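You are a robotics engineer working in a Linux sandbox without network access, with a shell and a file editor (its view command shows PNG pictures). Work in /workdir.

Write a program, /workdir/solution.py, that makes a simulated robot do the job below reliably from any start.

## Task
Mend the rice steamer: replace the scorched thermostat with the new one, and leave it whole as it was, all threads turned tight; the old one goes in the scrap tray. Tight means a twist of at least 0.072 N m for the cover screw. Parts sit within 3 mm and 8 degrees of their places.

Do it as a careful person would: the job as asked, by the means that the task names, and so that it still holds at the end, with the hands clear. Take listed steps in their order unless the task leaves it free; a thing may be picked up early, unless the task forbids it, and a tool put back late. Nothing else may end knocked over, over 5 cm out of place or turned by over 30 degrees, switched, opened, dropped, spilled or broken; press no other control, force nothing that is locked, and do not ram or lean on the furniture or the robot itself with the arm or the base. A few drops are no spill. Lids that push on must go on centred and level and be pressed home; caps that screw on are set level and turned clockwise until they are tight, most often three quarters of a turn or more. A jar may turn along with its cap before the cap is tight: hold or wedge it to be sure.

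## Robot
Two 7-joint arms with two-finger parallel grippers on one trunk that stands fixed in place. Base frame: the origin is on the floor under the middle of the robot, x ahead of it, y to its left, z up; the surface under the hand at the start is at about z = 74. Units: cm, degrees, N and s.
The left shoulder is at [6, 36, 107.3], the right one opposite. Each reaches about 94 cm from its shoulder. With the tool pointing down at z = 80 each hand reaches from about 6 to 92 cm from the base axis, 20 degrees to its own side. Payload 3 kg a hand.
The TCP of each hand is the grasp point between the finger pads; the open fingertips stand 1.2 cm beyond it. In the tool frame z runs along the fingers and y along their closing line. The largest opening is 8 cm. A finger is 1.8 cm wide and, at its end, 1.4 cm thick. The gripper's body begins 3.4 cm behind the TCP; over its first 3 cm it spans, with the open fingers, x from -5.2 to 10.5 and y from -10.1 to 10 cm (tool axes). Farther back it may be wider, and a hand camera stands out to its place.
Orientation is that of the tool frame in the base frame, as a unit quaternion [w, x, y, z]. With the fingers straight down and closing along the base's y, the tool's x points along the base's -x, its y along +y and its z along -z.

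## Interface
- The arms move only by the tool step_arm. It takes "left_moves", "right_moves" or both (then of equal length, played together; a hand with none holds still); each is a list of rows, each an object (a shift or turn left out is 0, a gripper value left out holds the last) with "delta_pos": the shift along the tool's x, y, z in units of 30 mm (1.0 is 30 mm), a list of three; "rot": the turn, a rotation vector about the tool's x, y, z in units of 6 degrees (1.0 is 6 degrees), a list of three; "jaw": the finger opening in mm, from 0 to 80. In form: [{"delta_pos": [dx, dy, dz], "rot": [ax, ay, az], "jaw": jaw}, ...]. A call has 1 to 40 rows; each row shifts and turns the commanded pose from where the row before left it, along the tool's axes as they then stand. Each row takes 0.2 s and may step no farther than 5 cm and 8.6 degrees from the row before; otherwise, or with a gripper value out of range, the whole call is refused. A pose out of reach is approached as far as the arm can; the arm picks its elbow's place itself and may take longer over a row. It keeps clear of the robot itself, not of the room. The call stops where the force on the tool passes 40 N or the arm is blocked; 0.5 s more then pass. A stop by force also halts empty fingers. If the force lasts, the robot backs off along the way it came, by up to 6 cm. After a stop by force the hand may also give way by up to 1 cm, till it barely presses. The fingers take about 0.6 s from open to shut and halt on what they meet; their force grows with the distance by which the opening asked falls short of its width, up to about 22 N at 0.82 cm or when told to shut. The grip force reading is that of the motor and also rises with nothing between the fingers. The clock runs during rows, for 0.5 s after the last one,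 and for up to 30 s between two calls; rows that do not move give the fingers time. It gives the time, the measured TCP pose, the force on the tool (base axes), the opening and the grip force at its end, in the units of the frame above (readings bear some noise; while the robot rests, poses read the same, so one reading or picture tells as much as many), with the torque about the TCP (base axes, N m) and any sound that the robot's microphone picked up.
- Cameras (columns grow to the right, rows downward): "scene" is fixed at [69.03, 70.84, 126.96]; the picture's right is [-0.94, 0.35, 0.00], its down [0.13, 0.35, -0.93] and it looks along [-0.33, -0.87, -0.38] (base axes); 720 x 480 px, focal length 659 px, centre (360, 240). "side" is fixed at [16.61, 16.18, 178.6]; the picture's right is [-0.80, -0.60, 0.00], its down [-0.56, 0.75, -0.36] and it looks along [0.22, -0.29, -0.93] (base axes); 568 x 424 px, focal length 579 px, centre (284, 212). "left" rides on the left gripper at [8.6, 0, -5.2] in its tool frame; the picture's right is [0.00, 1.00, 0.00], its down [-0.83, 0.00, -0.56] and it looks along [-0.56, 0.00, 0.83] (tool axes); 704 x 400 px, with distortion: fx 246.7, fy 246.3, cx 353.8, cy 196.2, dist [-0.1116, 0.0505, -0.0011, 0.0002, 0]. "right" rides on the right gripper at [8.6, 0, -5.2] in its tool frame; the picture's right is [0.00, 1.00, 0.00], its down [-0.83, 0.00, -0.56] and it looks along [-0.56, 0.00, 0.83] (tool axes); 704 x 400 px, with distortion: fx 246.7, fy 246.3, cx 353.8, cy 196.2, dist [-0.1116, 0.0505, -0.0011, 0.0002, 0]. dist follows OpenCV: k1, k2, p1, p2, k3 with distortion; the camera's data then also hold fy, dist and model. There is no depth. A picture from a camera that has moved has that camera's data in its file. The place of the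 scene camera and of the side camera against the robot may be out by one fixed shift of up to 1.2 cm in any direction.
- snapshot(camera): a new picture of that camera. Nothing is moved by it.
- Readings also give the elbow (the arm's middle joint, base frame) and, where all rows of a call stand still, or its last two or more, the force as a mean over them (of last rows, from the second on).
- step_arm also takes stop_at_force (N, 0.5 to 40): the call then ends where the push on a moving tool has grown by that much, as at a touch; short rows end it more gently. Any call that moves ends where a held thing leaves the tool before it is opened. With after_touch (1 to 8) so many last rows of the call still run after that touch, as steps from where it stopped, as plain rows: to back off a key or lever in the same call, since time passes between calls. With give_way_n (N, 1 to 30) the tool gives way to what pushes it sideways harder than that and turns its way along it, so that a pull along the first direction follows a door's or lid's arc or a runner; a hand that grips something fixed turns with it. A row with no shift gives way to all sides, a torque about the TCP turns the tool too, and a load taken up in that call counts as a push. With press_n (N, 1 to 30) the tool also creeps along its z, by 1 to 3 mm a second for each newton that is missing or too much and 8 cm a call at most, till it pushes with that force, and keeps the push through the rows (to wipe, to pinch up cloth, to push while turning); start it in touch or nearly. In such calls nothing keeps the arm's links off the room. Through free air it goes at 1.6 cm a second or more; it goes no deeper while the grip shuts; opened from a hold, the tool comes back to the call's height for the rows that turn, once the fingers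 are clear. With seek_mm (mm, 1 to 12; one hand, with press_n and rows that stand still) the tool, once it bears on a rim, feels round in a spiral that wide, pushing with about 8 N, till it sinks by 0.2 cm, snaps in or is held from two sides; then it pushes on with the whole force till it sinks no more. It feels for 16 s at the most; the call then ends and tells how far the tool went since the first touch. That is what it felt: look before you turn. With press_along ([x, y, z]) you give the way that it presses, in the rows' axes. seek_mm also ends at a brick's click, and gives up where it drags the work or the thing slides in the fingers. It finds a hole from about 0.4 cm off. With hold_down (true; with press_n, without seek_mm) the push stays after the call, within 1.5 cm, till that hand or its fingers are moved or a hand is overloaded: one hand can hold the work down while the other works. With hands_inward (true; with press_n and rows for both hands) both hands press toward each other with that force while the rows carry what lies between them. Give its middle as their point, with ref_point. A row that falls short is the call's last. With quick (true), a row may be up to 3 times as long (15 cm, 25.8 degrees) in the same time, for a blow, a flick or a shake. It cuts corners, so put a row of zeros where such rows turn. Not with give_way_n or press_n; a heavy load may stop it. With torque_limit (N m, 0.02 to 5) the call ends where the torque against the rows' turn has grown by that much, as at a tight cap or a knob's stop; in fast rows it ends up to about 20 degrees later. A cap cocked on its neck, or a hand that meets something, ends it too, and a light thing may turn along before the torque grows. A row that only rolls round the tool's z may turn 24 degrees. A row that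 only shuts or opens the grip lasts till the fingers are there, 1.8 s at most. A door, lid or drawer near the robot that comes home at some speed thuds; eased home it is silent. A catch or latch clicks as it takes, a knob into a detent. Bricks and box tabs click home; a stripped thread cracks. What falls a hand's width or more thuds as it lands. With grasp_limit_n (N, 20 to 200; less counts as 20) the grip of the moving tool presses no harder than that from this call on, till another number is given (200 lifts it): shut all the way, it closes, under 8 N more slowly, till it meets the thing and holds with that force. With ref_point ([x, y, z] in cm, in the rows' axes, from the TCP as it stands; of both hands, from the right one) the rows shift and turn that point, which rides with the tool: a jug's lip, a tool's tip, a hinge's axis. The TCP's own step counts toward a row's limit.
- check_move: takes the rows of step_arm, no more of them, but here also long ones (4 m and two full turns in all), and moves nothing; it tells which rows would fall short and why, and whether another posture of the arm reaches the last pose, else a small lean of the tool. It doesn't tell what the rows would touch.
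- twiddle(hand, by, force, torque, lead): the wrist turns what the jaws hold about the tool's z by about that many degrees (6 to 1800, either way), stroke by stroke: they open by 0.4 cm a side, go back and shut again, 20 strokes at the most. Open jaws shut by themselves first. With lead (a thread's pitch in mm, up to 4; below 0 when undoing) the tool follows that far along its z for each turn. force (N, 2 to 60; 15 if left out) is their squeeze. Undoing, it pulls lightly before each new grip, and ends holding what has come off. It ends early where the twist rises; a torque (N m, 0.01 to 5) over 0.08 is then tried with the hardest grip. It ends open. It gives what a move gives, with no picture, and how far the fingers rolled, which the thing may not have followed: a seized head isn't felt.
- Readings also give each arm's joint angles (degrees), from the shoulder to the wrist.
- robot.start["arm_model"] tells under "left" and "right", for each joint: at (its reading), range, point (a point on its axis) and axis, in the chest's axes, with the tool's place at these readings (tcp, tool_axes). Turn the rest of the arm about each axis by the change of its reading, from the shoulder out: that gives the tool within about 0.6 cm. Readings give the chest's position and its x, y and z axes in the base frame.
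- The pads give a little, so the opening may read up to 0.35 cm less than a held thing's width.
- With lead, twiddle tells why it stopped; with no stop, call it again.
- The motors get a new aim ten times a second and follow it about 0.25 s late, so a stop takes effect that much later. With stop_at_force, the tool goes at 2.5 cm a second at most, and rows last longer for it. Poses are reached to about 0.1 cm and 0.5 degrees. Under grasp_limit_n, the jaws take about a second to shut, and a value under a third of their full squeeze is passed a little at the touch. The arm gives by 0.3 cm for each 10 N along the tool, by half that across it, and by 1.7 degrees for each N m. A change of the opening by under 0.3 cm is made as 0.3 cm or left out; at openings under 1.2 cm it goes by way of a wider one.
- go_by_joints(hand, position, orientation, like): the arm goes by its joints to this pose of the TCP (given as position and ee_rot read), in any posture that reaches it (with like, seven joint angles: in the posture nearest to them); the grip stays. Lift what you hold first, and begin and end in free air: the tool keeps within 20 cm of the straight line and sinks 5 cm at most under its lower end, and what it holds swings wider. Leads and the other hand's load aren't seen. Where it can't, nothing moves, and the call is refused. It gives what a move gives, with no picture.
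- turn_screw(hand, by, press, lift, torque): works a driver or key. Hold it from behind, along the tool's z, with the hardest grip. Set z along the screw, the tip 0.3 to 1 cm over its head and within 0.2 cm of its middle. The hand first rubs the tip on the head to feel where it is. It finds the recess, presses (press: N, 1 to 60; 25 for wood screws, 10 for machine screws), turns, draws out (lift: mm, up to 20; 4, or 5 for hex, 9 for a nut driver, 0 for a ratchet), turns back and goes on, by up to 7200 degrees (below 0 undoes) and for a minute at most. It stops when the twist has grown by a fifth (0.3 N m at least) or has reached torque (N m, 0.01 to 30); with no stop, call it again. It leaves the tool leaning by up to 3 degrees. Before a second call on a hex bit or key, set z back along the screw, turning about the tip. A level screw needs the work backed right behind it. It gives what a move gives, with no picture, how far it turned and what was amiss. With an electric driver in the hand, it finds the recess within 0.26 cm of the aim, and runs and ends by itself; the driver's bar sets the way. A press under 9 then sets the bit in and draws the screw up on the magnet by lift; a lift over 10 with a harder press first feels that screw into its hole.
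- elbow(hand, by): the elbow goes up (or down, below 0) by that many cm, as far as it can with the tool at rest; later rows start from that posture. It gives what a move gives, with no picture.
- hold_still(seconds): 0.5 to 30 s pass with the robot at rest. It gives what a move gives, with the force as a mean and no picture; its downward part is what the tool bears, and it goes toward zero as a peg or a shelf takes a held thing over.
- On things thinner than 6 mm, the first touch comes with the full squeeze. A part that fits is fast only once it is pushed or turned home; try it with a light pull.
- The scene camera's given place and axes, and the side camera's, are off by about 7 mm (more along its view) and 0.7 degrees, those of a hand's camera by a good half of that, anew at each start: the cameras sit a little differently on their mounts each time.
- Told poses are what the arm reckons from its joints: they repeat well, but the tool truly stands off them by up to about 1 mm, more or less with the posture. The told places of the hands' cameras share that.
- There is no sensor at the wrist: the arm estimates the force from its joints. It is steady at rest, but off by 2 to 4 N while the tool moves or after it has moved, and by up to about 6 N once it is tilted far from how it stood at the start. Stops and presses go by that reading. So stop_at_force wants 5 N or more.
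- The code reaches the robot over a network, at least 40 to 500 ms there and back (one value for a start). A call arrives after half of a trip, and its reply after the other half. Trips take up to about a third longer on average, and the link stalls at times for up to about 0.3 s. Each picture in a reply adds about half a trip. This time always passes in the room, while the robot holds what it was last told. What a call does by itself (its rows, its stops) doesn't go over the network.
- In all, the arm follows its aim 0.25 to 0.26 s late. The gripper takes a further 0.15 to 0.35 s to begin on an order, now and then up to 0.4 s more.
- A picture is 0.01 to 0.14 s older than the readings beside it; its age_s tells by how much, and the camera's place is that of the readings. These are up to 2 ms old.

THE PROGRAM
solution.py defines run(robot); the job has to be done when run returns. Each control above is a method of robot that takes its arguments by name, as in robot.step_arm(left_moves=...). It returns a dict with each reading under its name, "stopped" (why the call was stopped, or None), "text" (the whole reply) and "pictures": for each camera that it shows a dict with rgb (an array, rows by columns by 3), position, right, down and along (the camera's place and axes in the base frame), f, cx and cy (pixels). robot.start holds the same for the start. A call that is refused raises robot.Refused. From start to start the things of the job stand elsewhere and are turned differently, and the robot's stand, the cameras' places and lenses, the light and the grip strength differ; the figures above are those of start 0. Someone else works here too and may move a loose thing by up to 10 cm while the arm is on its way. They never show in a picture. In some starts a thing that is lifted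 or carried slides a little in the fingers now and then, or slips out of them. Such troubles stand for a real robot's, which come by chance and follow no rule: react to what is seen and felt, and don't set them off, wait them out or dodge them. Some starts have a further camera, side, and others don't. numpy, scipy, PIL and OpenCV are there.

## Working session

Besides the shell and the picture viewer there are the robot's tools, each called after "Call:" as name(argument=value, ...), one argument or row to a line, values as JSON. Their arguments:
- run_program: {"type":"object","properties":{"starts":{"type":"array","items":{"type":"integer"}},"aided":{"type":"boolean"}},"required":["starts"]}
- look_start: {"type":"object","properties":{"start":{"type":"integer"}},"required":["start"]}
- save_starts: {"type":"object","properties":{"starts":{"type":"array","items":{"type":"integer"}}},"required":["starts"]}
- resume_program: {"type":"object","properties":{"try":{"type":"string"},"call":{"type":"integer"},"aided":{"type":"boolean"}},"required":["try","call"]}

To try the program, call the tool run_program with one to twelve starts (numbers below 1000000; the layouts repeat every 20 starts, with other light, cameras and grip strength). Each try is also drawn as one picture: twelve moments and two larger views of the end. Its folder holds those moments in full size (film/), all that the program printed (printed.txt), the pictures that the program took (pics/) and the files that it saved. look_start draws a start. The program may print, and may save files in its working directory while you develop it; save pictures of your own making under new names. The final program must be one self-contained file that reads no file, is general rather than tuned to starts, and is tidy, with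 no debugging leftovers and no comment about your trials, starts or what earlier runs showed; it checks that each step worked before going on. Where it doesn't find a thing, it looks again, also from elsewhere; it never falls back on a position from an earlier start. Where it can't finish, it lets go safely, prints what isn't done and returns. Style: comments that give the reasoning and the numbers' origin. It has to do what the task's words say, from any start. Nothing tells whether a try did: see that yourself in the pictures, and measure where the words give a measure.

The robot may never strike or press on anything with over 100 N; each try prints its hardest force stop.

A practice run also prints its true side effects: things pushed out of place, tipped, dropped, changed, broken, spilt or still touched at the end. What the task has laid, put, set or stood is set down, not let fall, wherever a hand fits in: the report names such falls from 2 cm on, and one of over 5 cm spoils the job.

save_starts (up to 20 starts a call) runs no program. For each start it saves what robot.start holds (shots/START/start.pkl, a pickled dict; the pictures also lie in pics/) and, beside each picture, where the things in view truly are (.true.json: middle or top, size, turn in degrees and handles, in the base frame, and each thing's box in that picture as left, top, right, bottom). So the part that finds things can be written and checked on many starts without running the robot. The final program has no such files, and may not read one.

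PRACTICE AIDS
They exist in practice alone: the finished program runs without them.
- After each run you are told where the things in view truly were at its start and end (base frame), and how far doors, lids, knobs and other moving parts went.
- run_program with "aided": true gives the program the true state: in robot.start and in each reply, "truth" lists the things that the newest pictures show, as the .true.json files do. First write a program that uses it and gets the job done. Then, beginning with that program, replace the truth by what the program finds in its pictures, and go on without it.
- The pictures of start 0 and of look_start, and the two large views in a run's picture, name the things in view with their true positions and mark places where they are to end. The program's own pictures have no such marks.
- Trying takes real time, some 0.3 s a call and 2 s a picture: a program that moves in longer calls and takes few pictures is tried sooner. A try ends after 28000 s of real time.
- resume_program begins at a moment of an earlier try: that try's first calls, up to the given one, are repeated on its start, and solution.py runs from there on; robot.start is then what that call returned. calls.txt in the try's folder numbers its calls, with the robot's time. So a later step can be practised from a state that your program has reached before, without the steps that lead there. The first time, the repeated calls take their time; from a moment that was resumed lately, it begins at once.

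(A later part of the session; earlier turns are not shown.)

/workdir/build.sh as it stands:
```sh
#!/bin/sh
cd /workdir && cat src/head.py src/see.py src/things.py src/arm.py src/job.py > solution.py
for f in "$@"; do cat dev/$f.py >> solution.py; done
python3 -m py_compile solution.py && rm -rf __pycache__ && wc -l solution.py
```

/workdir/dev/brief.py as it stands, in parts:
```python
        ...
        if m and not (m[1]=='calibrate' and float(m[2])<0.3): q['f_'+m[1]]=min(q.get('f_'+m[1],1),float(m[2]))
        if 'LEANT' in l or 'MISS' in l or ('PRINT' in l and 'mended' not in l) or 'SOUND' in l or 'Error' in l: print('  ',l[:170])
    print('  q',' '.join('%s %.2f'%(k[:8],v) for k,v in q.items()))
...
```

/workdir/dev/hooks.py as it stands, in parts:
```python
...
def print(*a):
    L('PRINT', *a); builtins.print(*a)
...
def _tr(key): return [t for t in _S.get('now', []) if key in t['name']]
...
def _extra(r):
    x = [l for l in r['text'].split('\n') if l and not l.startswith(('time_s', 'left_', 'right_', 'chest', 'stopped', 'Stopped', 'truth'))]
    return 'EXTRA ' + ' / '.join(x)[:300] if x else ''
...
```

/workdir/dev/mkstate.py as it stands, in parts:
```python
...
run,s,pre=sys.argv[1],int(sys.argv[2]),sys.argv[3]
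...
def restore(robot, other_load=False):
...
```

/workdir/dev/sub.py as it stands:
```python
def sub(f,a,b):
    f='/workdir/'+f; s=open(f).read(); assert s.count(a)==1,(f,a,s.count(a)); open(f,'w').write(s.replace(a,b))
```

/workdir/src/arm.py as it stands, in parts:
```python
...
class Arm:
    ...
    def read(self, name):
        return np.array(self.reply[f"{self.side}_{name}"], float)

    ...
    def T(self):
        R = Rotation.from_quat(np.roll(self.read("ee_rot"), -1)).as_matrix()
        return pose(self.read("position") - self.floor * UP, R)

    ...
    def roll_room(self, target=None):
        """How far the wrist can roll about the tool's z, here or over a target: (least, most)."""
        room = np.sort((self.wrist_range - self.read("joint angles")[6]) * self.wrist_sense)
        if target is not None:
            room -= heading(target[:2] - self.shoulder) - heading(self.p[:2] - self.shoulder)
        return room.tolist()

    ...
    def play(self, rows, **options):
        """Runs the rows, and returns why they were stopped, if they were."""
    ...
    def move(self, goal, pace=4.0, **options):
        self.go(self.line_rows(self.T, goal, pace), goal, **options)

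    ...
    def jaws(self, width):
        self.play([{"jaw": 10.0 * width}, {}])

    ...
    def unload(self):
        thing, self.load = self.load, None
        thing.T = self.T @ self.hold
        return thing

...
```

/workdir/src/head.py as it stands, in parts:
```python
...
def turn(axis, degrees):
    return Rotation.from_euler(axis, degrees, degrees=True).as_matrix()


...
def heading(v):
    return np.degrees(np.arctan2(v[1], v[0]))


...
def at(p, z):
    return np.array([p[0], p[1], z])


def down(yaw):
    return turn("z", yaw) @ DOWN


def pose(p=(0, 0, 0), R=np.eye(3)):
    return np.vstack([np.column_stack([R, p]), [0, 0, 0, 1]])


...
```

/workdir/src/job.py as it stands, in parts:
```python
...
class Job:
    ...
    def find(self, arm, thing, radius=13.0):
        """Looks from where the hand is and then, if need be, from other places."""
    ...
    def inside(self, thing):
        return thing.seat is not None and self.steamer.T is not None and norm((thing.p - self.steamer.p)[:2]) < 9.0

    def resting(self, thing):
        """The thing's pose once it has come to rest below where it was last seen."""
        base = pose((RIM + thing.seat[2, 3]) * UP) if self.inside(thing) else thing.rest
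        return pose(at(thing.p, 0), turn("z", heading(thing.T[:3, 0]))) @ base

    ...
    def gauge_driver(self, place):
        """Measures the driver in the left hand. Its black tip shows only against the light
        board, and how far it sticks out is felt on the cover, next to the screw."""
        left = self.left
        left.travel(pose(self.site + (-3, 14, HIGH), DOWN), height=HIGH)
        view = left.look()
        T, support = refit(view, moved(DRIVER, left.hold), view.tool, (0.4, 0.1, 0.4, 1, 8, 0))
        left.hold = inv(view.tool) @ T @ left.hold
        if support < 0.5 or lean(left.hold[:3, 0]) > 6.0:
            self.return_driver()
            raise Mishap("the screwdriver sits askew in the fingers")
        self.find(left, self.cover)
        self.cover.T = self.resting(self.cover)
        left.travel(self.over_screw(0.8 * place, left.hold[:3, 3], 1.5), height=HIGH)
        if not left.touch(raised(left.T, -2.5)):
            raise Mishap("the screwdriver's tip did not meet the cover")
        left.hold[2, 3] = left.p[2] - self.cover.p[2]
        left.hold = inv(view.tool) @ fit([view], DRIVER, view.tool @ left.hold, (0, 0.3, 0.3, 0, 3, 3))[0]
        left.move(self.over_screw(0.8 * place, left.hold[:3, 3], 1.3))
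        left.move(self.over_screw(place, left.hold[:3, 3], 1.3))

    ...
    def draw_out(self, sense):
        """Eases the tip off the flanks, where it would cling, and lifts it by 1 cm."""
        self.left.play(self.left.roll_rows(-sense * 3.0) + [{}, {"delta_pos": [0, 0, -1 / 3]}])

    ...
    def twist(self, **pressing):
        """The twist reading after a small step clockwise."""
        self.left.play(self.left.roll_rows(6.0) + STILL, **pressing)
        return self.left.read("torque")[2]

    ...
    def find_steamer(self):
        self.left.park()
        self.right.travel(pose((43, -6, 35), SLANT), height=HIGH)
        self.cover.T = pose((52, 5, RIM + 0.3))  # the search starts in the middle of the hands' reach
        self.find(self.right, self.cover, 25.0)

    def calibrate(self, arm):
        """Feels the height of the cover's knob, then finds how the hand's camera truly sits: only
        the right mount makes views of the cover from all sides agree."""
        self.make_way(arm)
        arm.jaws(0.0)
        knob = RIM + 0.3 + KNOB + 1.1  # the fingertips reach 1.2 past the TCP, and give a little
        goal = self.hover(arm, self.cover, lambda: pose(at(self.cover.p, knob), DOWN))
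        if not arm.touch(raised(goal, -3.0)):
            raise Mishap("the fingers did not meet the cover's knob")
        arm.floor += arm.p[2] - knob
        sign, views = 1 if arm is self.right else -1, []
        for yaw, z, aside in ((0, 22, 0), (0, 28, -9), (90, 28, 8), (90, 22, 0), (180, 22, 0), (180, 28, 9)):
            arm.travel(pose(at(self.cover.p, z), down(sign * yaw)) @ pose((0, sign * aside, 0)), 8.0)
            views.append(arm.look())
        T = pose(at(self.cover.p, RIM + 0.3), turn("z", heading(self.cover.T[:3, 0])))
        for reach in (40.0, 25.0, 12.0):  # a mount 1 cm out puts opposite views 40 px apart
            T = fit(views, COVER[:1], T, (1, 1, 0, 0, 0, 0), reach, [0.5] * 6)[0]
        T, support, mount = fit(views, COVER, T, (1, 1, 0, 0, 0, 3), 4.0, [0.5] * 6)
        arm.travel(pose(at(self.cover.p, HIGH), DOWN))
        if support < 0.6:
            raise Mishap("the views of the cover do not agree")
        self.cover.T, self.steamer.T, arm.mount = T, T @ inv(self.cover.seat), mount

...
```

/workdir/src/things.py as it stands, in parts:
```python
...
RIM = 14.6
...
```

```bash
cd /workdir && python3 dev/mkstate.py 031 126 v092 && cat > dev/x4.py <<'E'

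def run(robot):
    job = restore(robot); l = job.left
    print(l.reply['text'][-500:], list(l.reply))
    tip = l.hold[:3, 3] * [0, 1, 1]
    for k in range(22):
        t = job.twist(press_n=8.0, ref_point=tip.tolist())
        print(k, 'yaw %.0f' % l.yaw, t, l.gap, [(s['yaw'], s['centre'][2]) for s in _tr('cover screw')], [s['yaw'] for s in _tr('upturned')], _extra(l.reply))
        if l.roll_room()[1] < 0: break
    job.draw_out(1)
    l.move(pose(job.site + (-10, 18, 27), down(l.yaw)))
    l.unload(); l.play([{'jaw': 60.0}, {}, {}, {}]); print(l.reply['text'][-300:], list(l.reply))
E
./build.sh hooks st x4
```

```text
1265 solution.py
```

Call:
resume_program(
  try="031_start126",
  call=622,
  aided=true,
)

```text
start 126: the program ran to its end; ended at 1235 s after 11 calls; force stops 0; side effects: none; picture: runs/032_start126/film.png
truly, at the start (base frame, cm): new thermostat middle [69.5, -6.5, 77.1], turned -108.0 degrees; rice steamer bottom cover middle [57.8, 13.5, 90.7], turned -90.0 degrees; cover screw middle [57.8, 21.1, 89.9], turned -90.0 degrees; cover screw middle [57.8, 5.9, 89.9], turned -90.0 degrees; scrap top [47.8, -12.0, 75.6], turned -90.0 degrees; scrap tray middle [47.8, -12.0, 76.6], turned -90.0 degrees; rice steamer leaflet middle [89.0, -15.5, 87.3], turned -99.0 degrees; upturned rice steamer middle [56.7, 13.5, 82.9], turned -90.0 degrees; stubby screwdriver middle [41.8, 5.0, 76.8], turned -90.0 degrees
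truly, at the end (base frame, cm): new thermostat middle [58.0, 13.4, 87.1], turned -109.0 degrees; rice steamer bottom cover middle [58.0, 13.4, 90.7], turned -90.0 degrees; cover screw middle [58.0, 21.0, 89.9], turned -111.0 degrees; scorched thermostat middle [48.0, -12.3, 77.5], turned -91.0 degrees; scrap top [47.8, -12.0, 75.6], turned -90.0 degrees; stubby screwdriver middle [52.1, 29.9, 76.6], turned 148.0 degrees; upturned rice steamer middle [56.9, 13.4, 82.9], turned -90.0 degrees; rice steamer job board middle [54.8, 13.5, 75.1], turned -90.0 degrees; scrap tray middle [47.8, -12.0, 76.6], turned -90.0 degrees
position: [50.04, -35.95, 103.17]
right_ee_rot: [0.002, -0.706, 0.708, 0.0]
right_wrist_force: [0.3, 0.7, -0.1]
right_mean force: [0.31, 0.67, -0.09]
right_torque: [-0.06, 0.01, -0.04]
right_opening: 2.55
right_grasp_force: 0.0
right_joint angles: [6.9, -15.9, -6.7, 142.1, -2.1, 53.4, -88.2]
right_elbow: [5.41, -37.0, 139.89]
left joints allow a turn about the tool's z of: [40.0, -280.0]
chest position: [-0.03, -0.01, 107.29]
chest axes: [[1.0, 0.0, 0.0001], [0.0, 1.0, 0.0], [-0.0001, 0.0, 1.0]] ['stopped', 'text', 'time_s', 'left_position', 'left_ee_rot', 'left_wrist_force', 'left_mean force', 'left_torque', 'left_opening', 'left_grasp_force', 'left_joint angles', 'left_elbow', 'right_position', 'right_ee_rot', 'right_wrist_force', 'right_mean force', 'right_torque', 'right_opening', 'right_grasp_force', 'right_joint angles', 'right_elbow', "left joints allow a turn about the tool's z of", 'chest position', 'chest axes', 'truth', 'pictures']
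0 yaw 171 0.31 3.12 [(-82.0, 89.9), (51.0, 90.3)] [-90.0] EXTRA left joints allow a turn about the tool's z of: [40.0, -290.0]
1 yaw 165 0.38 3.12 [(-88.0, 89.9), (51.0, 90.3)] [-90.0] EXTRA left joints allow a turn about the tool's z of: [30.0, -300.0]
2 yaw 159 0.31 3.12 [(-94.0, 89.9), (51.0, 90.3)] [-90.0] EXTRA left joints allow a turn about the tool's z of: [20.0, -300.0]
3 yaw 153 0.33 3.12 [(-100.0, 89.9), (51.0, 90.3)] [-90.0] EXTRA left joints allow a turn about the tool's z of: [20.0, -310.0]
4 yaw 147 0.52 3.12 [(-105.0, 89.9), (51.0, 90.3)] [-90.0] EXTRA left joints allow a turn about the tool's z of: [10.0, -310.0]
5 yaw 141 0.56 3.12 [(-111.0, 89.9), (51.0, 90.3)] [-90.0] EXTRA left joints allow a turn about the tool's z of: [10.0, -320.0]

right_grasp_force: 0.1
right_joint angles: [6.9, -15.9, -6.7, 142.1, -2.1, 53.4, -88.2]
right_elbow: [5.41, -37.0, 139.89]
left joints allow a turn about the tool's z of: [0.0, -360.0]
chest position: [-0.02, -0.01, 107.29]
chest axes: [[1.0, 0.0, 0.0], [0.0, 1.0, 0.0], [0.0, 0.0, 1.0]]
heard: thud ['stopped', 'text', 'time_s', 'left_position', 'left_ee_rot', 'left_wrist_force', 'left_mean force', 'left_torque', 'left_opening', 'left_grasp_force', 'left_joint angles', 'left_elbow', 'right_position', 'right_ee_rot', 'right_wrist_force', 'right_mean force', 'right_torque', 'right_opening', 'right_grasp_force', 'right_joint angles', 'right_elbow', "left joints allow a turn about the tool's z of", 'chest position', 'chest axes', 'heard', 'truth', 'pictures']
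```

```bash
cd /workdir && python3 - <<'E'
exec(open('/workdir/dev/sub.py').read())
sub('dev/hooks.py',"('time_s', 'left_', 'right_', 'chest',","('time_s', 'left', 'right', 'chest',")
sub('dev/brief.py',"'SOUND' in l","'EXTRA' in l or 'UNWIND' in l or '40 N' in l")
E
for s in 120 124 127 126; do grep -h -B1 "SPOT cover \[" runs/031_start$s/log.txt | grep -v "^--" | paste - - | awk '{q=$0; sub(/.*moved/,"",q); sub(/\] .*/,"",q); if (q ~ /\[0\.[0-7]/) print $3, $7,$8,$9,$10,$11,$12,$13,$14,$15,q}'; echo; done; grep "FIT calibrate" runs/031_start123/log.txt | cut -c1-200
```

```text
v001_r_find-steamer_spot SPOT cover [47.8 7.98 15.87] y-0.1 l0.6 moved 5.24  5.24 [0.12, 0.11, 0.12, 0.1, 0.11, 0.12, 0.11, 0.11, 0.12, 0.1, 0.1, 0.13, 0.1, 0.99, 0.91, 0.9, 0.88, 0.88, 0.89
v002_l_calibrate_spot SPOT cover [47.38 8.36 14.89] y-0.9 l3.1 moved 1.13  1.13 [0.32, 0.15, 0.45, 0.16, 0.13, 0.28, 0.2, 0.28, 0.14

v001_r_find-steamer_spot SPOT cover [57.86 13.82 15.69] y-0.9 l0.5 moved 10.62  10.62 [0.16, 0.17, 0.14, 0.14, 0.17, 0.18, 0.16, 0.17, 0.15, 0.15, 0.16, 0.19, 0.15, 0.69, 0.73, 0.67, 0.67, 0.68, 0.67
v002_l_calibrate_spot SPOT cover [57.55 13.13 14.87] y-0.2 l1.1 moved 1.12  1.12 [0.45, 0.56, 0.22, 0.36, 0.31, 0.29, 0.2
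v059_l_take-off-cover_spot SPOT cover [57.25 13.65 14.9 ] y6.0 l0.0 moved  0.78 [0.43, 0.3, 0.96

v001_r_find-steamer_spot SPOT cover [58.14 13.12 14.84] y-0.6 l0.6 moved 10.18  10.18 [0.14, 0.12, 0.14, 0.11, 0.17, 0.14, 0.15, 0.15, 0.13, 0.16, 0.14, 0.13, 0.14, 0.64, 0.67, 0.62, 0.64, 0.62, 0.62

v001_r_find-steamer_spot SPOT cover [58.08 13.49 14.56] y-1.0 l0.3 moved 10.45  10.45 [0.15, 0.13, 0.16, 0.13, 0.16, 0.14, 0.15, 0.14, 0.16, 0.16, 0.16, 0.14, 0.16, 0.72, 0.76, 0.72, 0.71, 0.71, 0.71

   47    FIT calibrate [57.78  3.44 14.9 ] y-0.1 l0.0 q 0.13 d [ 0.68 -0.11  0.  ] [0. 0. 0.] [-0.63 -0.22  0.41 -0.33 -0.25 -0.2 ]
   47    FIT calibrate [57.78  3.44 14.9 ] y-0.1 l0.0 q 0.85 d [0. 0. 0.] [0. 0. 0.] [-0.63 -0.22  0.41 -0.32 -0.25 -0.2 ]
   47    FIT calibrate [57.78  3.44 14.9 ] y-0.1 l0.0 q 0.85 d [ 0. -0.  0.] [0. 0. 0.] [-0.63 -0.22  0.41 -0.33 -0.25 -0.2 ]
   47    FIT calibrate [57.78  3.44 14.9 ] y0.1 l0.0 q 0.92 d [-0.  0.  0.] [0.  0.  0.2] [-0.61 -0.21  0.43 -0.31 -0.33 -0.22]
   95    FIT calibrate [57.78  3.37 14.9 ] y0.6 l0.0 q 0.37 d [ 0.01 -0.08  0.  ] [ 0.  0. -0.] [ 0.1   0.03  0.04  0.13 -0.5   0.61]
   95    FIT calibrate [57.78  3.37 14.9 ] y0.6 l0.0 q 0.81 d [0. 0. 0.] [ 0.  0. -0.] [ 0.1   0.03  0.04  0.12 -0.5   0.61]
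   95    FIT calibrate [57.78  3.37 14.9 ] y0.6 l0.0 q 0.81 d [-0. -0.  0.] [ 0.  0. -0.] [ 0.1   0.03  0.04  0.12 -0.5   0.61]
   95    FIT calibrate [57.78  3.37 14.9 ] y-0.1 l0.0 q 0.88 d [0. 0. 0.] [ 0.    0.   -0.63] [ 0.11  0.05  0.06  0.16 -0.55  0.59]
```

```bash
cd /workdir && python3 - <<'E'
exec(open('/workdir/dev/sub.py').read())
sub('src/job.py','''        self.find(self.right, self.cover, 25.0)
''','''        self.find(self.right, self.cover, 25.0)
        self.steamer.T = self.cover.T @ inv(self.cover.seat)
''')
sub('src/job.py','''        arm.jaws(0.0)
        knob =''','''        arm.jaws(0.0)
        self.cover.T = self.resting(self.cover)
        knob =''')
sub('src/job.py','''        T = pose(at(self.cover.p, RIM + 0.3), turn("z", heading(self.cover.T[:3, 0])))
''','''        T = self.resting(self.cover)
''')
sub('src/job.py','thing.seat is not None and self.steamer.T is not None and norm','thing.seat is not None and self.steamer.T is not None and norm')
E
./build.sh hooks
```

```text
1233 solution.py
```

Call:
run_program(
  starts=[132,133,134,135,136,137,138,139,148,149,142,146],
  aided=true,
)

```text
start 132: the program ran to its end; ended at 1125 s after 629 calls; force stops 0; side effects: none; picture: runs/033_start132/film.png
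truly, at the start (base frame, cm): new thermostat middle [66.1, -15.6, 77.1], turned -145.0 degrees; rice steamer bottom cover middle [57.8, 3.5, 90.7], turned -90.0 degrees; cover screw middle [57.8, 11.1, 89.9], turned -90.0 degrees; cover screw middle [57.8, -4.1, 89.9], turned -90.0 degrees; scrap top [47.8, -22.0, 75.6], turned -90.0 degrees; scrap tray middle [47.8, -22.0, 76.6], turned -90.0 degrees; upturned rice steamer middle [56.7, 3.5, 82.9], turned -90.0 degrees; stubby screwdriver middle [41.8, -5.0, 76.8], turned -90.0 degrees; rice steamer job board middle [54.8, 3.5, 75.1], turned -90.0 degrees; rice steamer leaflet middle [85.3, -24.2, 87.3], turned -95.0 degrees
truly, at the end (base frame, cm): new thermostat middle [58.0, 3.4, 87.1], turned -129.0 degrees; rice steamer bottom cover middle [58.0, 3.2, 90.7], turned -90.0 degrees; cover screw middle [58.0, 10.9, 89.9], turned -109.0 degrees; cover screw middle [58.0, -4.3, 89.9], turned 152.0 degrees; scorched thermostat middle [48.0, -21.9, 77.5], turned -90.0 degrees; scrap top [47.8, -22.0, 75.6], turned -90.0 degrees; scrap tray middle [47.8, -22.0, 76.6], turned -90.0 degrees; rice steamer leaflet middle [85.3, -24.2, 87.3], turned -95.0 degrees; stubby screwdriver middle [41.6, -4.7, 76.8], turned -90.0 degrees; upturned rice steamer middle [56.9, 3.3, 82.9], turned -90.0 degrees; rice steamer job board middle [54.8, 3.5, 75.1], turned -90.0 degrees
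The steamer is mended.

start 133: the program ran to its end; ended at 1177 s after 659 calls; force stops 0; side effects: none; picture: runs/033_start133/film.png
truly, at the start (base frame, cm): new thermostat middle [62.9, -12.9, 77.1], turned 127.0 degrees; rice steamer bottom cover middle [57.8, 8.5, 90.7], turned -90.0 degrees; cover screw middle [57.8, 16.1, 89.9], turned -90.0 degrees; cover screw middle [57.8, 0.9, 89.9], turned -90.0 degrees; scrap top [47.8, -17.0, 75.6], turned -90.0 degrees; upturned rice steamer middle [56.7, 8.5, 82.9], turned -90.0 degrees; rice steamer job board middle [54.8, 8.5, 75.1], turned -90.0 degrees; stubby screwdriver middle [41.8, 0.0, 76.8], turned -90.0 degrees; scrap tray middle [47.8, -17.0, 76.6], turned -90.0 degrees; rice steamer leaflet middle [87.0, -20.1, 87.3], turned -83.0 degrees
truly, at the end (base frame, cm): new thermostat middle [58.0, 8.5, 87.1], turned 143.0 degrees; rice steamer bottom cover middle [58.0, 8.4, 90.7], turned -90.0 degrees; cover screw middle [58.0, 16.1, 89.9], turned -103.0 degrees; cover screw middle [57.9, 0.9, 89.9], turned -127.0 degrees; scorched thermostat middle [48.1, -16.8, 77.5], turned -90.0 degrees; scrap top [47.8, -17.0, 75.6], turned -90.0 degrees; scrap tray middle [47.8, -17.0, 76.6], turned -90.0 degrees; rice steamer leaflet middle [87.0, -20.1, 87.3], turned -83.0 degrees; upturned rice steamer middle [56.9, 8.5, 82.9], turned -90.0 degrees; stubby screwdriver middle [41.9, 0.8, 76.8], turned -89.0 degrees
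Trying again: the lever slipped out of the fingers.
The steamer is mended.

start 134: the program ran to its end; ended at 1128 s after 618 calls; force stops 2, the hardest at 40 N; side effects: none; picture: runs/033_start134/film.png
truly, at the start (base frame, cm): new thermostat middle [65.8, -10.8, 77.1], turned -66.0 degrees; rice steamer bottom cover middle [57.8, 8.5, 90.7], turned -90.0 degrees; cover screw middle [57.8, 16.1, 89.9], turned -90.0 degrees; scrap top [53.3, -15.5, 75.6], turned -177.0 degrees; scrap tray middle [53.3, -15.5, 76.6], turned -177.0 degrees; upturned rice steamer middle [56.7, 8.5, 82.9], turned -90.0 degrees; stubby screwdriver middle [41.8, 0.0, 76.8], turned -90.0 degrees; rice steamer job board middle [54.8, 8.5, 75.1], turned -90.0 degrees; rice steamer leaflet middle [88.2, -13.9, 87.3], turned -85.0 degrees
truly, at the end (base frame, cm): new thermostat middle [58.1, 8.5, 87.1], turned -52.0 degrees; rice steamer bottom cover middle [58.1, 8.4, 90.7], turned -90.0 degrees; cover screw middle [58.1, 16.0, 89.9], turned 106.0 degrees; cover screw middle [58.0, 0.8, 89.9], turned -126.0 degrees; scorched thermostat middle [53.7, -14.9, 77.5], turned -88.0 degrees; scrap top [53.4, -15.1, 75.6], turned -178.0 degrees; scrap tray middle [53.4, -15.1, 76.6], turned -178.0 degrees; upturned rice steamer middle [57.0, 8.4, 82.9], turned -90.0 degrees; rice steamer leaflet middle [88.2, -13.9, 87.3], turned -85.0 degrees; stubby screwdriver middle [42.0, 0.1, 76.8], turned -90.0 degrees
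The steamer is mended.

start 135: the program ran to its end; ended at 1222 s after 656 calls; force stops 1, the hardest at 40 N; side effects: none; picture: runs/033_start135/film.png
truly, at the start (base frame, cm): new thermostat middle [58.7, -15.7, 77.1], turned -111.0 degrees; rice steamer bottom cover middle [52.8, 3.5, 90.7], turned -90.0 degrees; cover screw middle [52.8, 11.1, 89.9], turned -90.0 degrees; cover screw middle [52.8, -4.1, 89.9], turned -90.0 degrees; scrap top [42.8, -22.0, 75.6], turned -90.0 degrees; scrap tray middle [42.8, -22.0, 76.6], turned -90.0 degrees; upturned rice steamer middle [51.7, 3.5, 82.9], turned -90.0 degrees; stubby screwdriver middle [36.8, -5.0, 76.8], turned -90.0 degrees; rice steamer job board middle [49.8, 3.5, 75.1], turned -90.0 degrees
truly, at the end (base frame, cm): new thermostat middle [53.1, 3.5, 87.1], turned 160.0 degrees; rice steamer bottom cover middle [53.1, 3.4, 90.7], turned -91.0 degrees; cover screw middle [53.1, 11.0, 89.9], turned -110.0 degrees; cover screw middle [53.0, -4.2, 89.9], turned -123.0 degrees; scorched thermostat middle [43.1, -22.1, 77.5], turned -90.0 degrees; scrap top [42.8, -22.0, 75.6], turned -90.0 degrees; scrap tray middle [42.8, -22.0, 76.6], turned -90.0 degrees; rice steamer leaflet middle [84.9, -25.2, 87.3], turned -102.0 degrees; upturned rice steamer middle [52.0, 3.4, 82.9], turned -90.0 degrees; stubby screwdriver middle [37.1, -4.6, 76.8], turned -91.0 degrees
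Trying again: the old thermostat slipped out of the fingers.
The steamer is mended.

start 136: the program ran to its end; ended at 1160 s after 656 calls; force stops 0; side effects: none; picture: runs/033_start136/film.png
truly, at the start (base frame, cm): new thermostat middle [63.1, -8.9, 77.1], turned -118.0 degrees; rice steamer bottom cover middle [52.8, 8.5, 90.7], turned -90.0 degrees; cover screw middle [52.8, 16.1, 89.9], turned -90.0 degrees; scrap top [42.8, -17.0, 75.6], turned -90.0 degrees; scrap tray middle [42.8, -17.0, 76.6], turned -90.0 degrees; upturned rice steamer middle [51.7, 8.5, 82.9], turned -90.0 degrees; rice steamer leaflet middle [82.4, -17.7, 87.3], turned -102.0 degrees; stubby screwdriver middle [36.8, 0.0, 76.8], turned -90.0 degrees; rice steamer job board middle [49.8, 8.5, 75.1], turned -90.0 degrees
truly, at the end (base frame, cm): new thermostat middle [53.1, 8.3, 87.1], turned -104.0 degrees; rice steamer bottom cover middle [53.2, 8.3, 90.7], turned -90.0 degrees; cover screw middle [53.1, 15.9, 89.9], turned 168.0 degrees; cover screw middle [53.1, 0.7, 89.9], turned -102.0 degrees; scorched thermostat middle [43.0, -17.0, 77.5], turned -90.0 degrees; scrap top [42.8, -17.0, 75.6], turned -90.0 degrees; scrap tray middle [42.8, -17.0, 76.6], turned -90.0 degrees; rice steamer leaflet middle [82.4, -17.7, 87.3], turned -102.0 degrees; upturned rice steamer middle [52.1, 8.3, 82.9], turned -90.0 degrees
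The steamer is mended.

start 137: the program ran to its end; ended at 1323 s after 618 calls; force stops 0; side effects: none; picture: runs/033_start137/film.png
truly, at the start (base frame, cm): new thermostat middle [56.2, -12.8, 77.1], turned -80.0 degrees; rice steamer bottom cover middle [52.8, 8.5, 90.7], turned -90.0 degrees; cover screw middle [52.8, 16.1, 89.9], turned -90.0 degrees; cover screw middle [52.8, 0.9, 89.9], turned -90.0 degrees; scrap top [42.8, -17.0, 75.6], turned -90.0 degrees; upturned rice steamer middle [51.7, 8.5, 82.9], turned -90.0 degrees; rice steamer leaflet middle [79.4, -20.7, 87.3], turned -94.0 degrees; scrap tray middle [42.8, -17.0, 76.6], turned -90.0 degrees; rice steamer job board middle [49.8, 8.5, 75.1], turned -90.0 degrees; stubby screwdriver middle [36.8, 0.0, 76.8], turned -90.0 degrees
truly, at the end (base frame, cm): new thermostat middle [53.1, 8.4, 87.1], turned -51.0 degrees; rice steamer bottom cover middle [53.1, 8.3, 90.7], turned -91.0 degrees; cover screw middle [53.1, 15.9, 89.9], turned -105.0 degrees; cover screw middle [53.0, 0.7, 89.9], turned -104.0 degrees; scorched thermostat middle [43.1, -16.9, 77.5], turned -90.0 degrees; scrap top [42.8, -17.0, 75.6], turned -90.0 degrees; scrap tray middle [42.8, -17.0, 76.6], turned -90.0 degrees; rice steamer leaflet middle [79.4, -20.7, 87.3], turned -94.0 degrees; upturned rice steamer middle [52.0, 8.3, 82.9], turned -90.0 degrees
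The steamer is mended.

start 138: the program ran to its end; ended at 1099 s after 619 calls; force stops 0; side effects: none; picture: runs/033_start138/film.png
truly, at the start (base frame, cm): new thermostat middle [67.5, -12.0, 77.1], turned 78.0 degrees; rice steamer bottom cover middle [57.8, 8.5, 90.7], turned -90.0 degrees; cover screw middle [57.8, 16.1, 89.9], turned -90.0 degrees; cover screw middle [57.8, 0.9, 89.9], turned -90.0 degrees; scrap top [47.8, -17.0, 75.6], turned -90.0 degrees; upturned rice steamer middle [56.7, 8.5, 82.9], turned -90.0 degrees; rice steamer job board middle [54.8, 8.5, 75.1], turned -90.0 degrees; scrap tray middle [47.8, -17.0, 76.6], turned -90.0 degrees; rice steamer leaflet middle [88.5, -14.2, 87.3], turned -76.0 degrees
truly, at the end (base frame, cm): new thermostat middle [58.0, 8.5, 87.1], turned 78.0 degrees; rice steamer bottom cover middle [57.9, 8.4, 90.7], turned -90.0 degrees; cover screw middle [58.0, 16.0, 89.9], turned -107.0 degrees; cover screw middle [57.9, 0.8, 89.9], turned 147.0 degrees; scorched thermostat middle [48.1, -16.9, 77.5], turned -87.0 degrees; scrap top [47.8, -17.0, 75.6], turned -90.0 degrees; scrap tray middle [47.8, -17.0, 76.6], turned -90.0 degrees; upturned rice steamer middle [56.9, 8.4, 82.9], turned -90.0 degrees; rice steamer leaflet middle [88.5, -14.2, 87.3], turned -76.0 degrees; stubby screwdriver middle [41.9, 0.4, 76.8], turned -90.0 degrees
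Trying again: the lever slipped out of the fingers.
The steamer is mended.

start 139: the program ran to its end; ended at 1160 s after 625 calls; force stops 0; side effects: none; picture: runs/033_start139/film.png
truly, at the start (base frame, cm): new thermostat middle [55.7, -6.3, 77.1], turned -14.0 degrees; rice steamer bottom cover middle [47.8, 13.5, 90.7], turned -90.0 degrees; cover screw middle [47.8, 21.1, 89.9], turned -90.0 degrees; cover screw middle [47.8, 5.9, 89.9], turned -90.0 degrees; scrap top [37.8, -12.0, 75.6], turned -90.0 degrees; upturned rice steamer middle [46.7, 13.5, 82.9], turned -90.0 degrees; scrap tray middle [37.8, -12.0, 76.6], turned -90.0 degrees; rice steamer job board middle [44.8, 13.5, 75.1], turned -90.0 degrees; rice steamer leaflet middle [80.4, -8.7, 87.3], turned -90.0 degrees
truly, at the end (base frame, cm): rice steamer bottom cover middle [48.1, 13.4, 90.7], turned -91.0 degrees; cover screw middle [48.2, 21.0, 89.9], turned -128.0 degrees; cover screw middle [48.0, 5.8, 89.9], turned -133.0 degrees; scorched thermostat middle [38.0, -12.0, 77.5], turned -90.0 degrees; scrap top [37.8, -12.0, 75.6], turned -90.0 degrees; scrap tray middle [37.8, -12.0, 76.6], turned -90.0 degrees; upturned rice steamer middle [47.0, 13.4, 82.9], turned -91.0 degrees; rice steamer leaflet middle [80.4, -8.7, 87.3], turned -90.0 degrees; rice steamer job board middle [44.9, 13.5, 75.1], turned -90.0 degrees
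The steamer is mended.

start 148: the program ran to its end; ended at 658 s after 353 calls; force stops 2, the hardest at 43 N; side effects: none; picture: runs/033_start148/film.png
truly, at the start (base frame, cm): new thermostat middle [59.1, -5.9, 77.1], turned 124.0 degrees; rice steamer bottom cover middle [52.8, 13.5, 90.7], turned -90.0 degrees; cover screw middle [52.8, 21.1, 89.9], turned -90.0 degrees; scrap top [42.8, -12.0, 75.6], turned -90.0 degrees; upturned rice steamer middle [51.7, 13.5, 82.9], turned -90.0 degrees; rice steamer job board middle [49.8, 13.5, 75.1], turned -90.0 degrees; stubby screwdriver middle [36.8, 5.0, 76.8], turned -90.0 degrees; scrap tray middle [42.8, -12.0, 76.6], turned -90.0 degrees
truly, at the end (base frame, cm): new thermostat middle [62.4, 2.9, 77.1], turned 126.0 degrees; thermostat spring middle [42.0, 45.7, 76.4], turned -90.0 degrees; switch lever middle [59.7, -18.4, 75.8], turned -90.0 degrees; rice steamer bottom cover middle [55.3, 37.1, 77.1], turned -90.0 degrees; cover screw middle [55.3, 44.6, 76.3], turned 64.0 degrees; scorched thermostat middle [43.1, -12.0, 77.5], turned -90.0 degrees; scrap top [42.8, -12.0, 75.6], turned -90.0 degrees; scrap tray middle [42.8, -12.0, 76.6], turned -90.0 degrees; upturned rice steamer middle [51.7, 13.5, 82.9], turned -90.0 degrees; rice steamer leaflet middle [85.0, -13.9, 87.3], turned -90.0 degrees; rice steamer job board middle [49.8, 13.5, 75.1], turned -90.0 degrees
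Trying again: the right hand was stopped on its way.
Trying again: the right hand was stopped on its way.
Trying again: the right hand was stopped on its way.
Stopped: the right hand was stopped on its way. Not done: seat the new thermostat; put back the spring; put back the lever; put back the cover; tighten the first screw; tighten the second screw; put back the screwdriver.

start 149: the program ran to its end; ended at 1221 s after 636 calls; force stops 0; side effects: none; picture: runs/033_start149/film.png
truly, at the start (base frame, cm): new thermostat middle [58.8, -5.0, 77.1], turned 168.0 degrees; rice steamer bottom cover middle [47.8, 13.5, 90.7], turned -90.0 degrees; cover screw middle [47.8, 21.1, 89.9], turned -90.0 degrees; cover screw middle [47.8, 5.9, 89.9], turned -90.0 degrees; scrap top [37.8, -12.0, 75.6], turned -90.0 degrees; upturned rice steamer middle [46.7, 13.5, 82.9], turned -90.0 degrees; rice steamer leaflet middle [79.3, -10.0, 87.3], turned -105.0 degrees; rice steamer job board middle [44.8, 13.5, 75.1], turned -90.0 degrees; scrap tray middle [37.8, -12.0, 76.6], turned -90.0 degrees; stubby screwdriver middle [31.8, 5.0, 76.8], turned -90.0 degrees
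truly, at the end (base frame, cm): new thermostat middle [48.0, 13.2, 87.1], turned 168.0 degrees; rice steamer bottom cover middle [48.1, 13.2, 90.7], turned -90.0 degrees; cover screw middle [48.1, 20.8, 89.9], turned 87.0 degrees; cover screw middle [48.0, 5.6, 89.9], turned -111.0 degrees; scorched thermostat middle [38.1, -12.5, 77.5], turned -89.0 degrees; scrap top [37.8, -12.0, 75.6], turned -90.0 degrees; scrap tray middle [37.8, -12.0, 76.6], turned -90.0 degrees; rice steamer leaflet middle [79.3, -10.0, 87.3], turned -105.0 degrees; upturned rice steamer middle [47.0, 13.2, 82.9], turned -90.0 degrees; rice steamer job board middle [44.9, 13.4, 75.1], turned -90.0 degrees
The steamer is mended.

start 142: the program ran to its end; ended at 1208 s after 686 calls; force stops 0; side effects: none; picture: runs/033_start142/film.png
truly, at the start (base frame, cm): new thermostat middle [57.2, -5.2, 77.1], turned 92.0 degrees; rice steamer bottom cover middle [47.8, 13.5, 90.7], turned -90.0 degrees; cover screw middle [47.8, 21.1, 89.9], turned -90.0 degrees; cover screw middle [47.8, 5.9, 89.9], turned -90.0 degrees; scrap top [37.8, -12.0, 75.6], turned -90.0 degrees; rice steamer leaflet middle [79.6, -13.9, 87.3], turned -99.0 degrees; scrap tray middle [37.8, -12.0, 76.6], turned -90.0 degrees; upturned rice steamer middle [46.7, 13.5, 82.9], turned -90.0 degrees
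truly, at the end (base frame, cm): new thermostat middle [48.2, 13.2, 87.1], turned 105.0 degrees; rice steamer bottom cover middle [48.1, 13.3, 90.7], turned -90.0 degrees; cover screw middle [48.2, 20.9, 89.9], turned 73.0 degrees; cover screw middle [48.1, 5.7, 89.9], turned -124.0 degrees; scorched thermostat middle [38.1, -12.1, 77.5], turned -86.0 degrees; scrap top [37.8, -12.0, 75.6], turned -90.0 degrees; rice steamer leaflet middle [79.6, -13.9, 87.3], turned -99.0 degrees; scrap tray middle [37.8, -12.0, 76.6], turned -90.0 degrees; upturned rice steamer middle [47.1, 13.3, 82.9], turned -90.0 degrees; rice steamer job board middle [44.9, 13.4, 75.1], turned -90.0 degrees
The steamer is mended.

start 146: the program ran to its end; ended at 786 s after 394 calls; force stops 0; side effects: none; picture: runs/033_start146/film.png
truly, at the start (base frame, cm): new thermostat middle [69.5, -6.5, 77.1], turned -108.0 degrees; rice steamer bottom cover middle [57.8, 13.5, 90.7], turned -90.0 degrees; cover screw middle [57.8, 21.1, 89.9], turned -90.0 degrees; cover screw middle [57.8, 5.9, 89.9], turned -90.0 degrees; scrap top [47.8, -12.0, 75.6], turned -90.0 degrees; upturned rice steamer middle [56.7, 13.5, 82.9], turned -90.0 degrees; scrap tray middle [47.8, -12.0, 76.6], turned -90.0 degrees; rice steamer job board middle [54.8, 13.5, 75.1], turned -90.0 degrees; stubby screwdriver middle [41.8, 5.0, 76.8], turned -90.0 degrees
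truly, at the end (base frame, cm): new thermostat middle [57.9, 13.4, 87.1], turned -104.0 degrees; thermostat spring middle [46.9, 45.6, 76.4], turned -90.0 degrees; switch lever middle [60.9, -18.4, 75.8], turned -90.0 degrees; rice steamer bottom cover middle [60.2, 37.0, 77.1], turned -90.0 degrees; cover screw middle [60.2, 44.6, 76.3], turned 163.0 degrees; cover screw middle [60.2, 29.4, 76.3], turned -13.0 degrees; scorched thermostat middle [48.1, -12.3, 77.5], turned -93.0 degrees; scrap top [47.8, -12.0, 75.6], turned -90.0 degrees; scrap tray middle [47.8, -12.0, 76.6], turned -90.0 degrees; upturned rice steamer middle [56.8, 13.4, 82.9], turned -90.0 degrees; rice steamer job board middle [54.8, 13.5, 75.1], turned -90.0 degrees; rice steamer leaflet middle [89.0, -15.5, 87.3], turned -99.0 degrees
Trying again: the lever slipped out of the fingers.
Trying again: the old thermostat slipped out of the fingers.
Trying again: the new thermostat slipped out of the fingers.
Trying again: the right hand was stopped on its way.
Trying again: the right hand was stopped on its way.
Stopped: the right hand was stopped on its way. Not done: seat the new thermostat; put back the spring; put back the lever; put back the cover; tighten the first screw; tighten the second screw; put back the screwdriver.
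```

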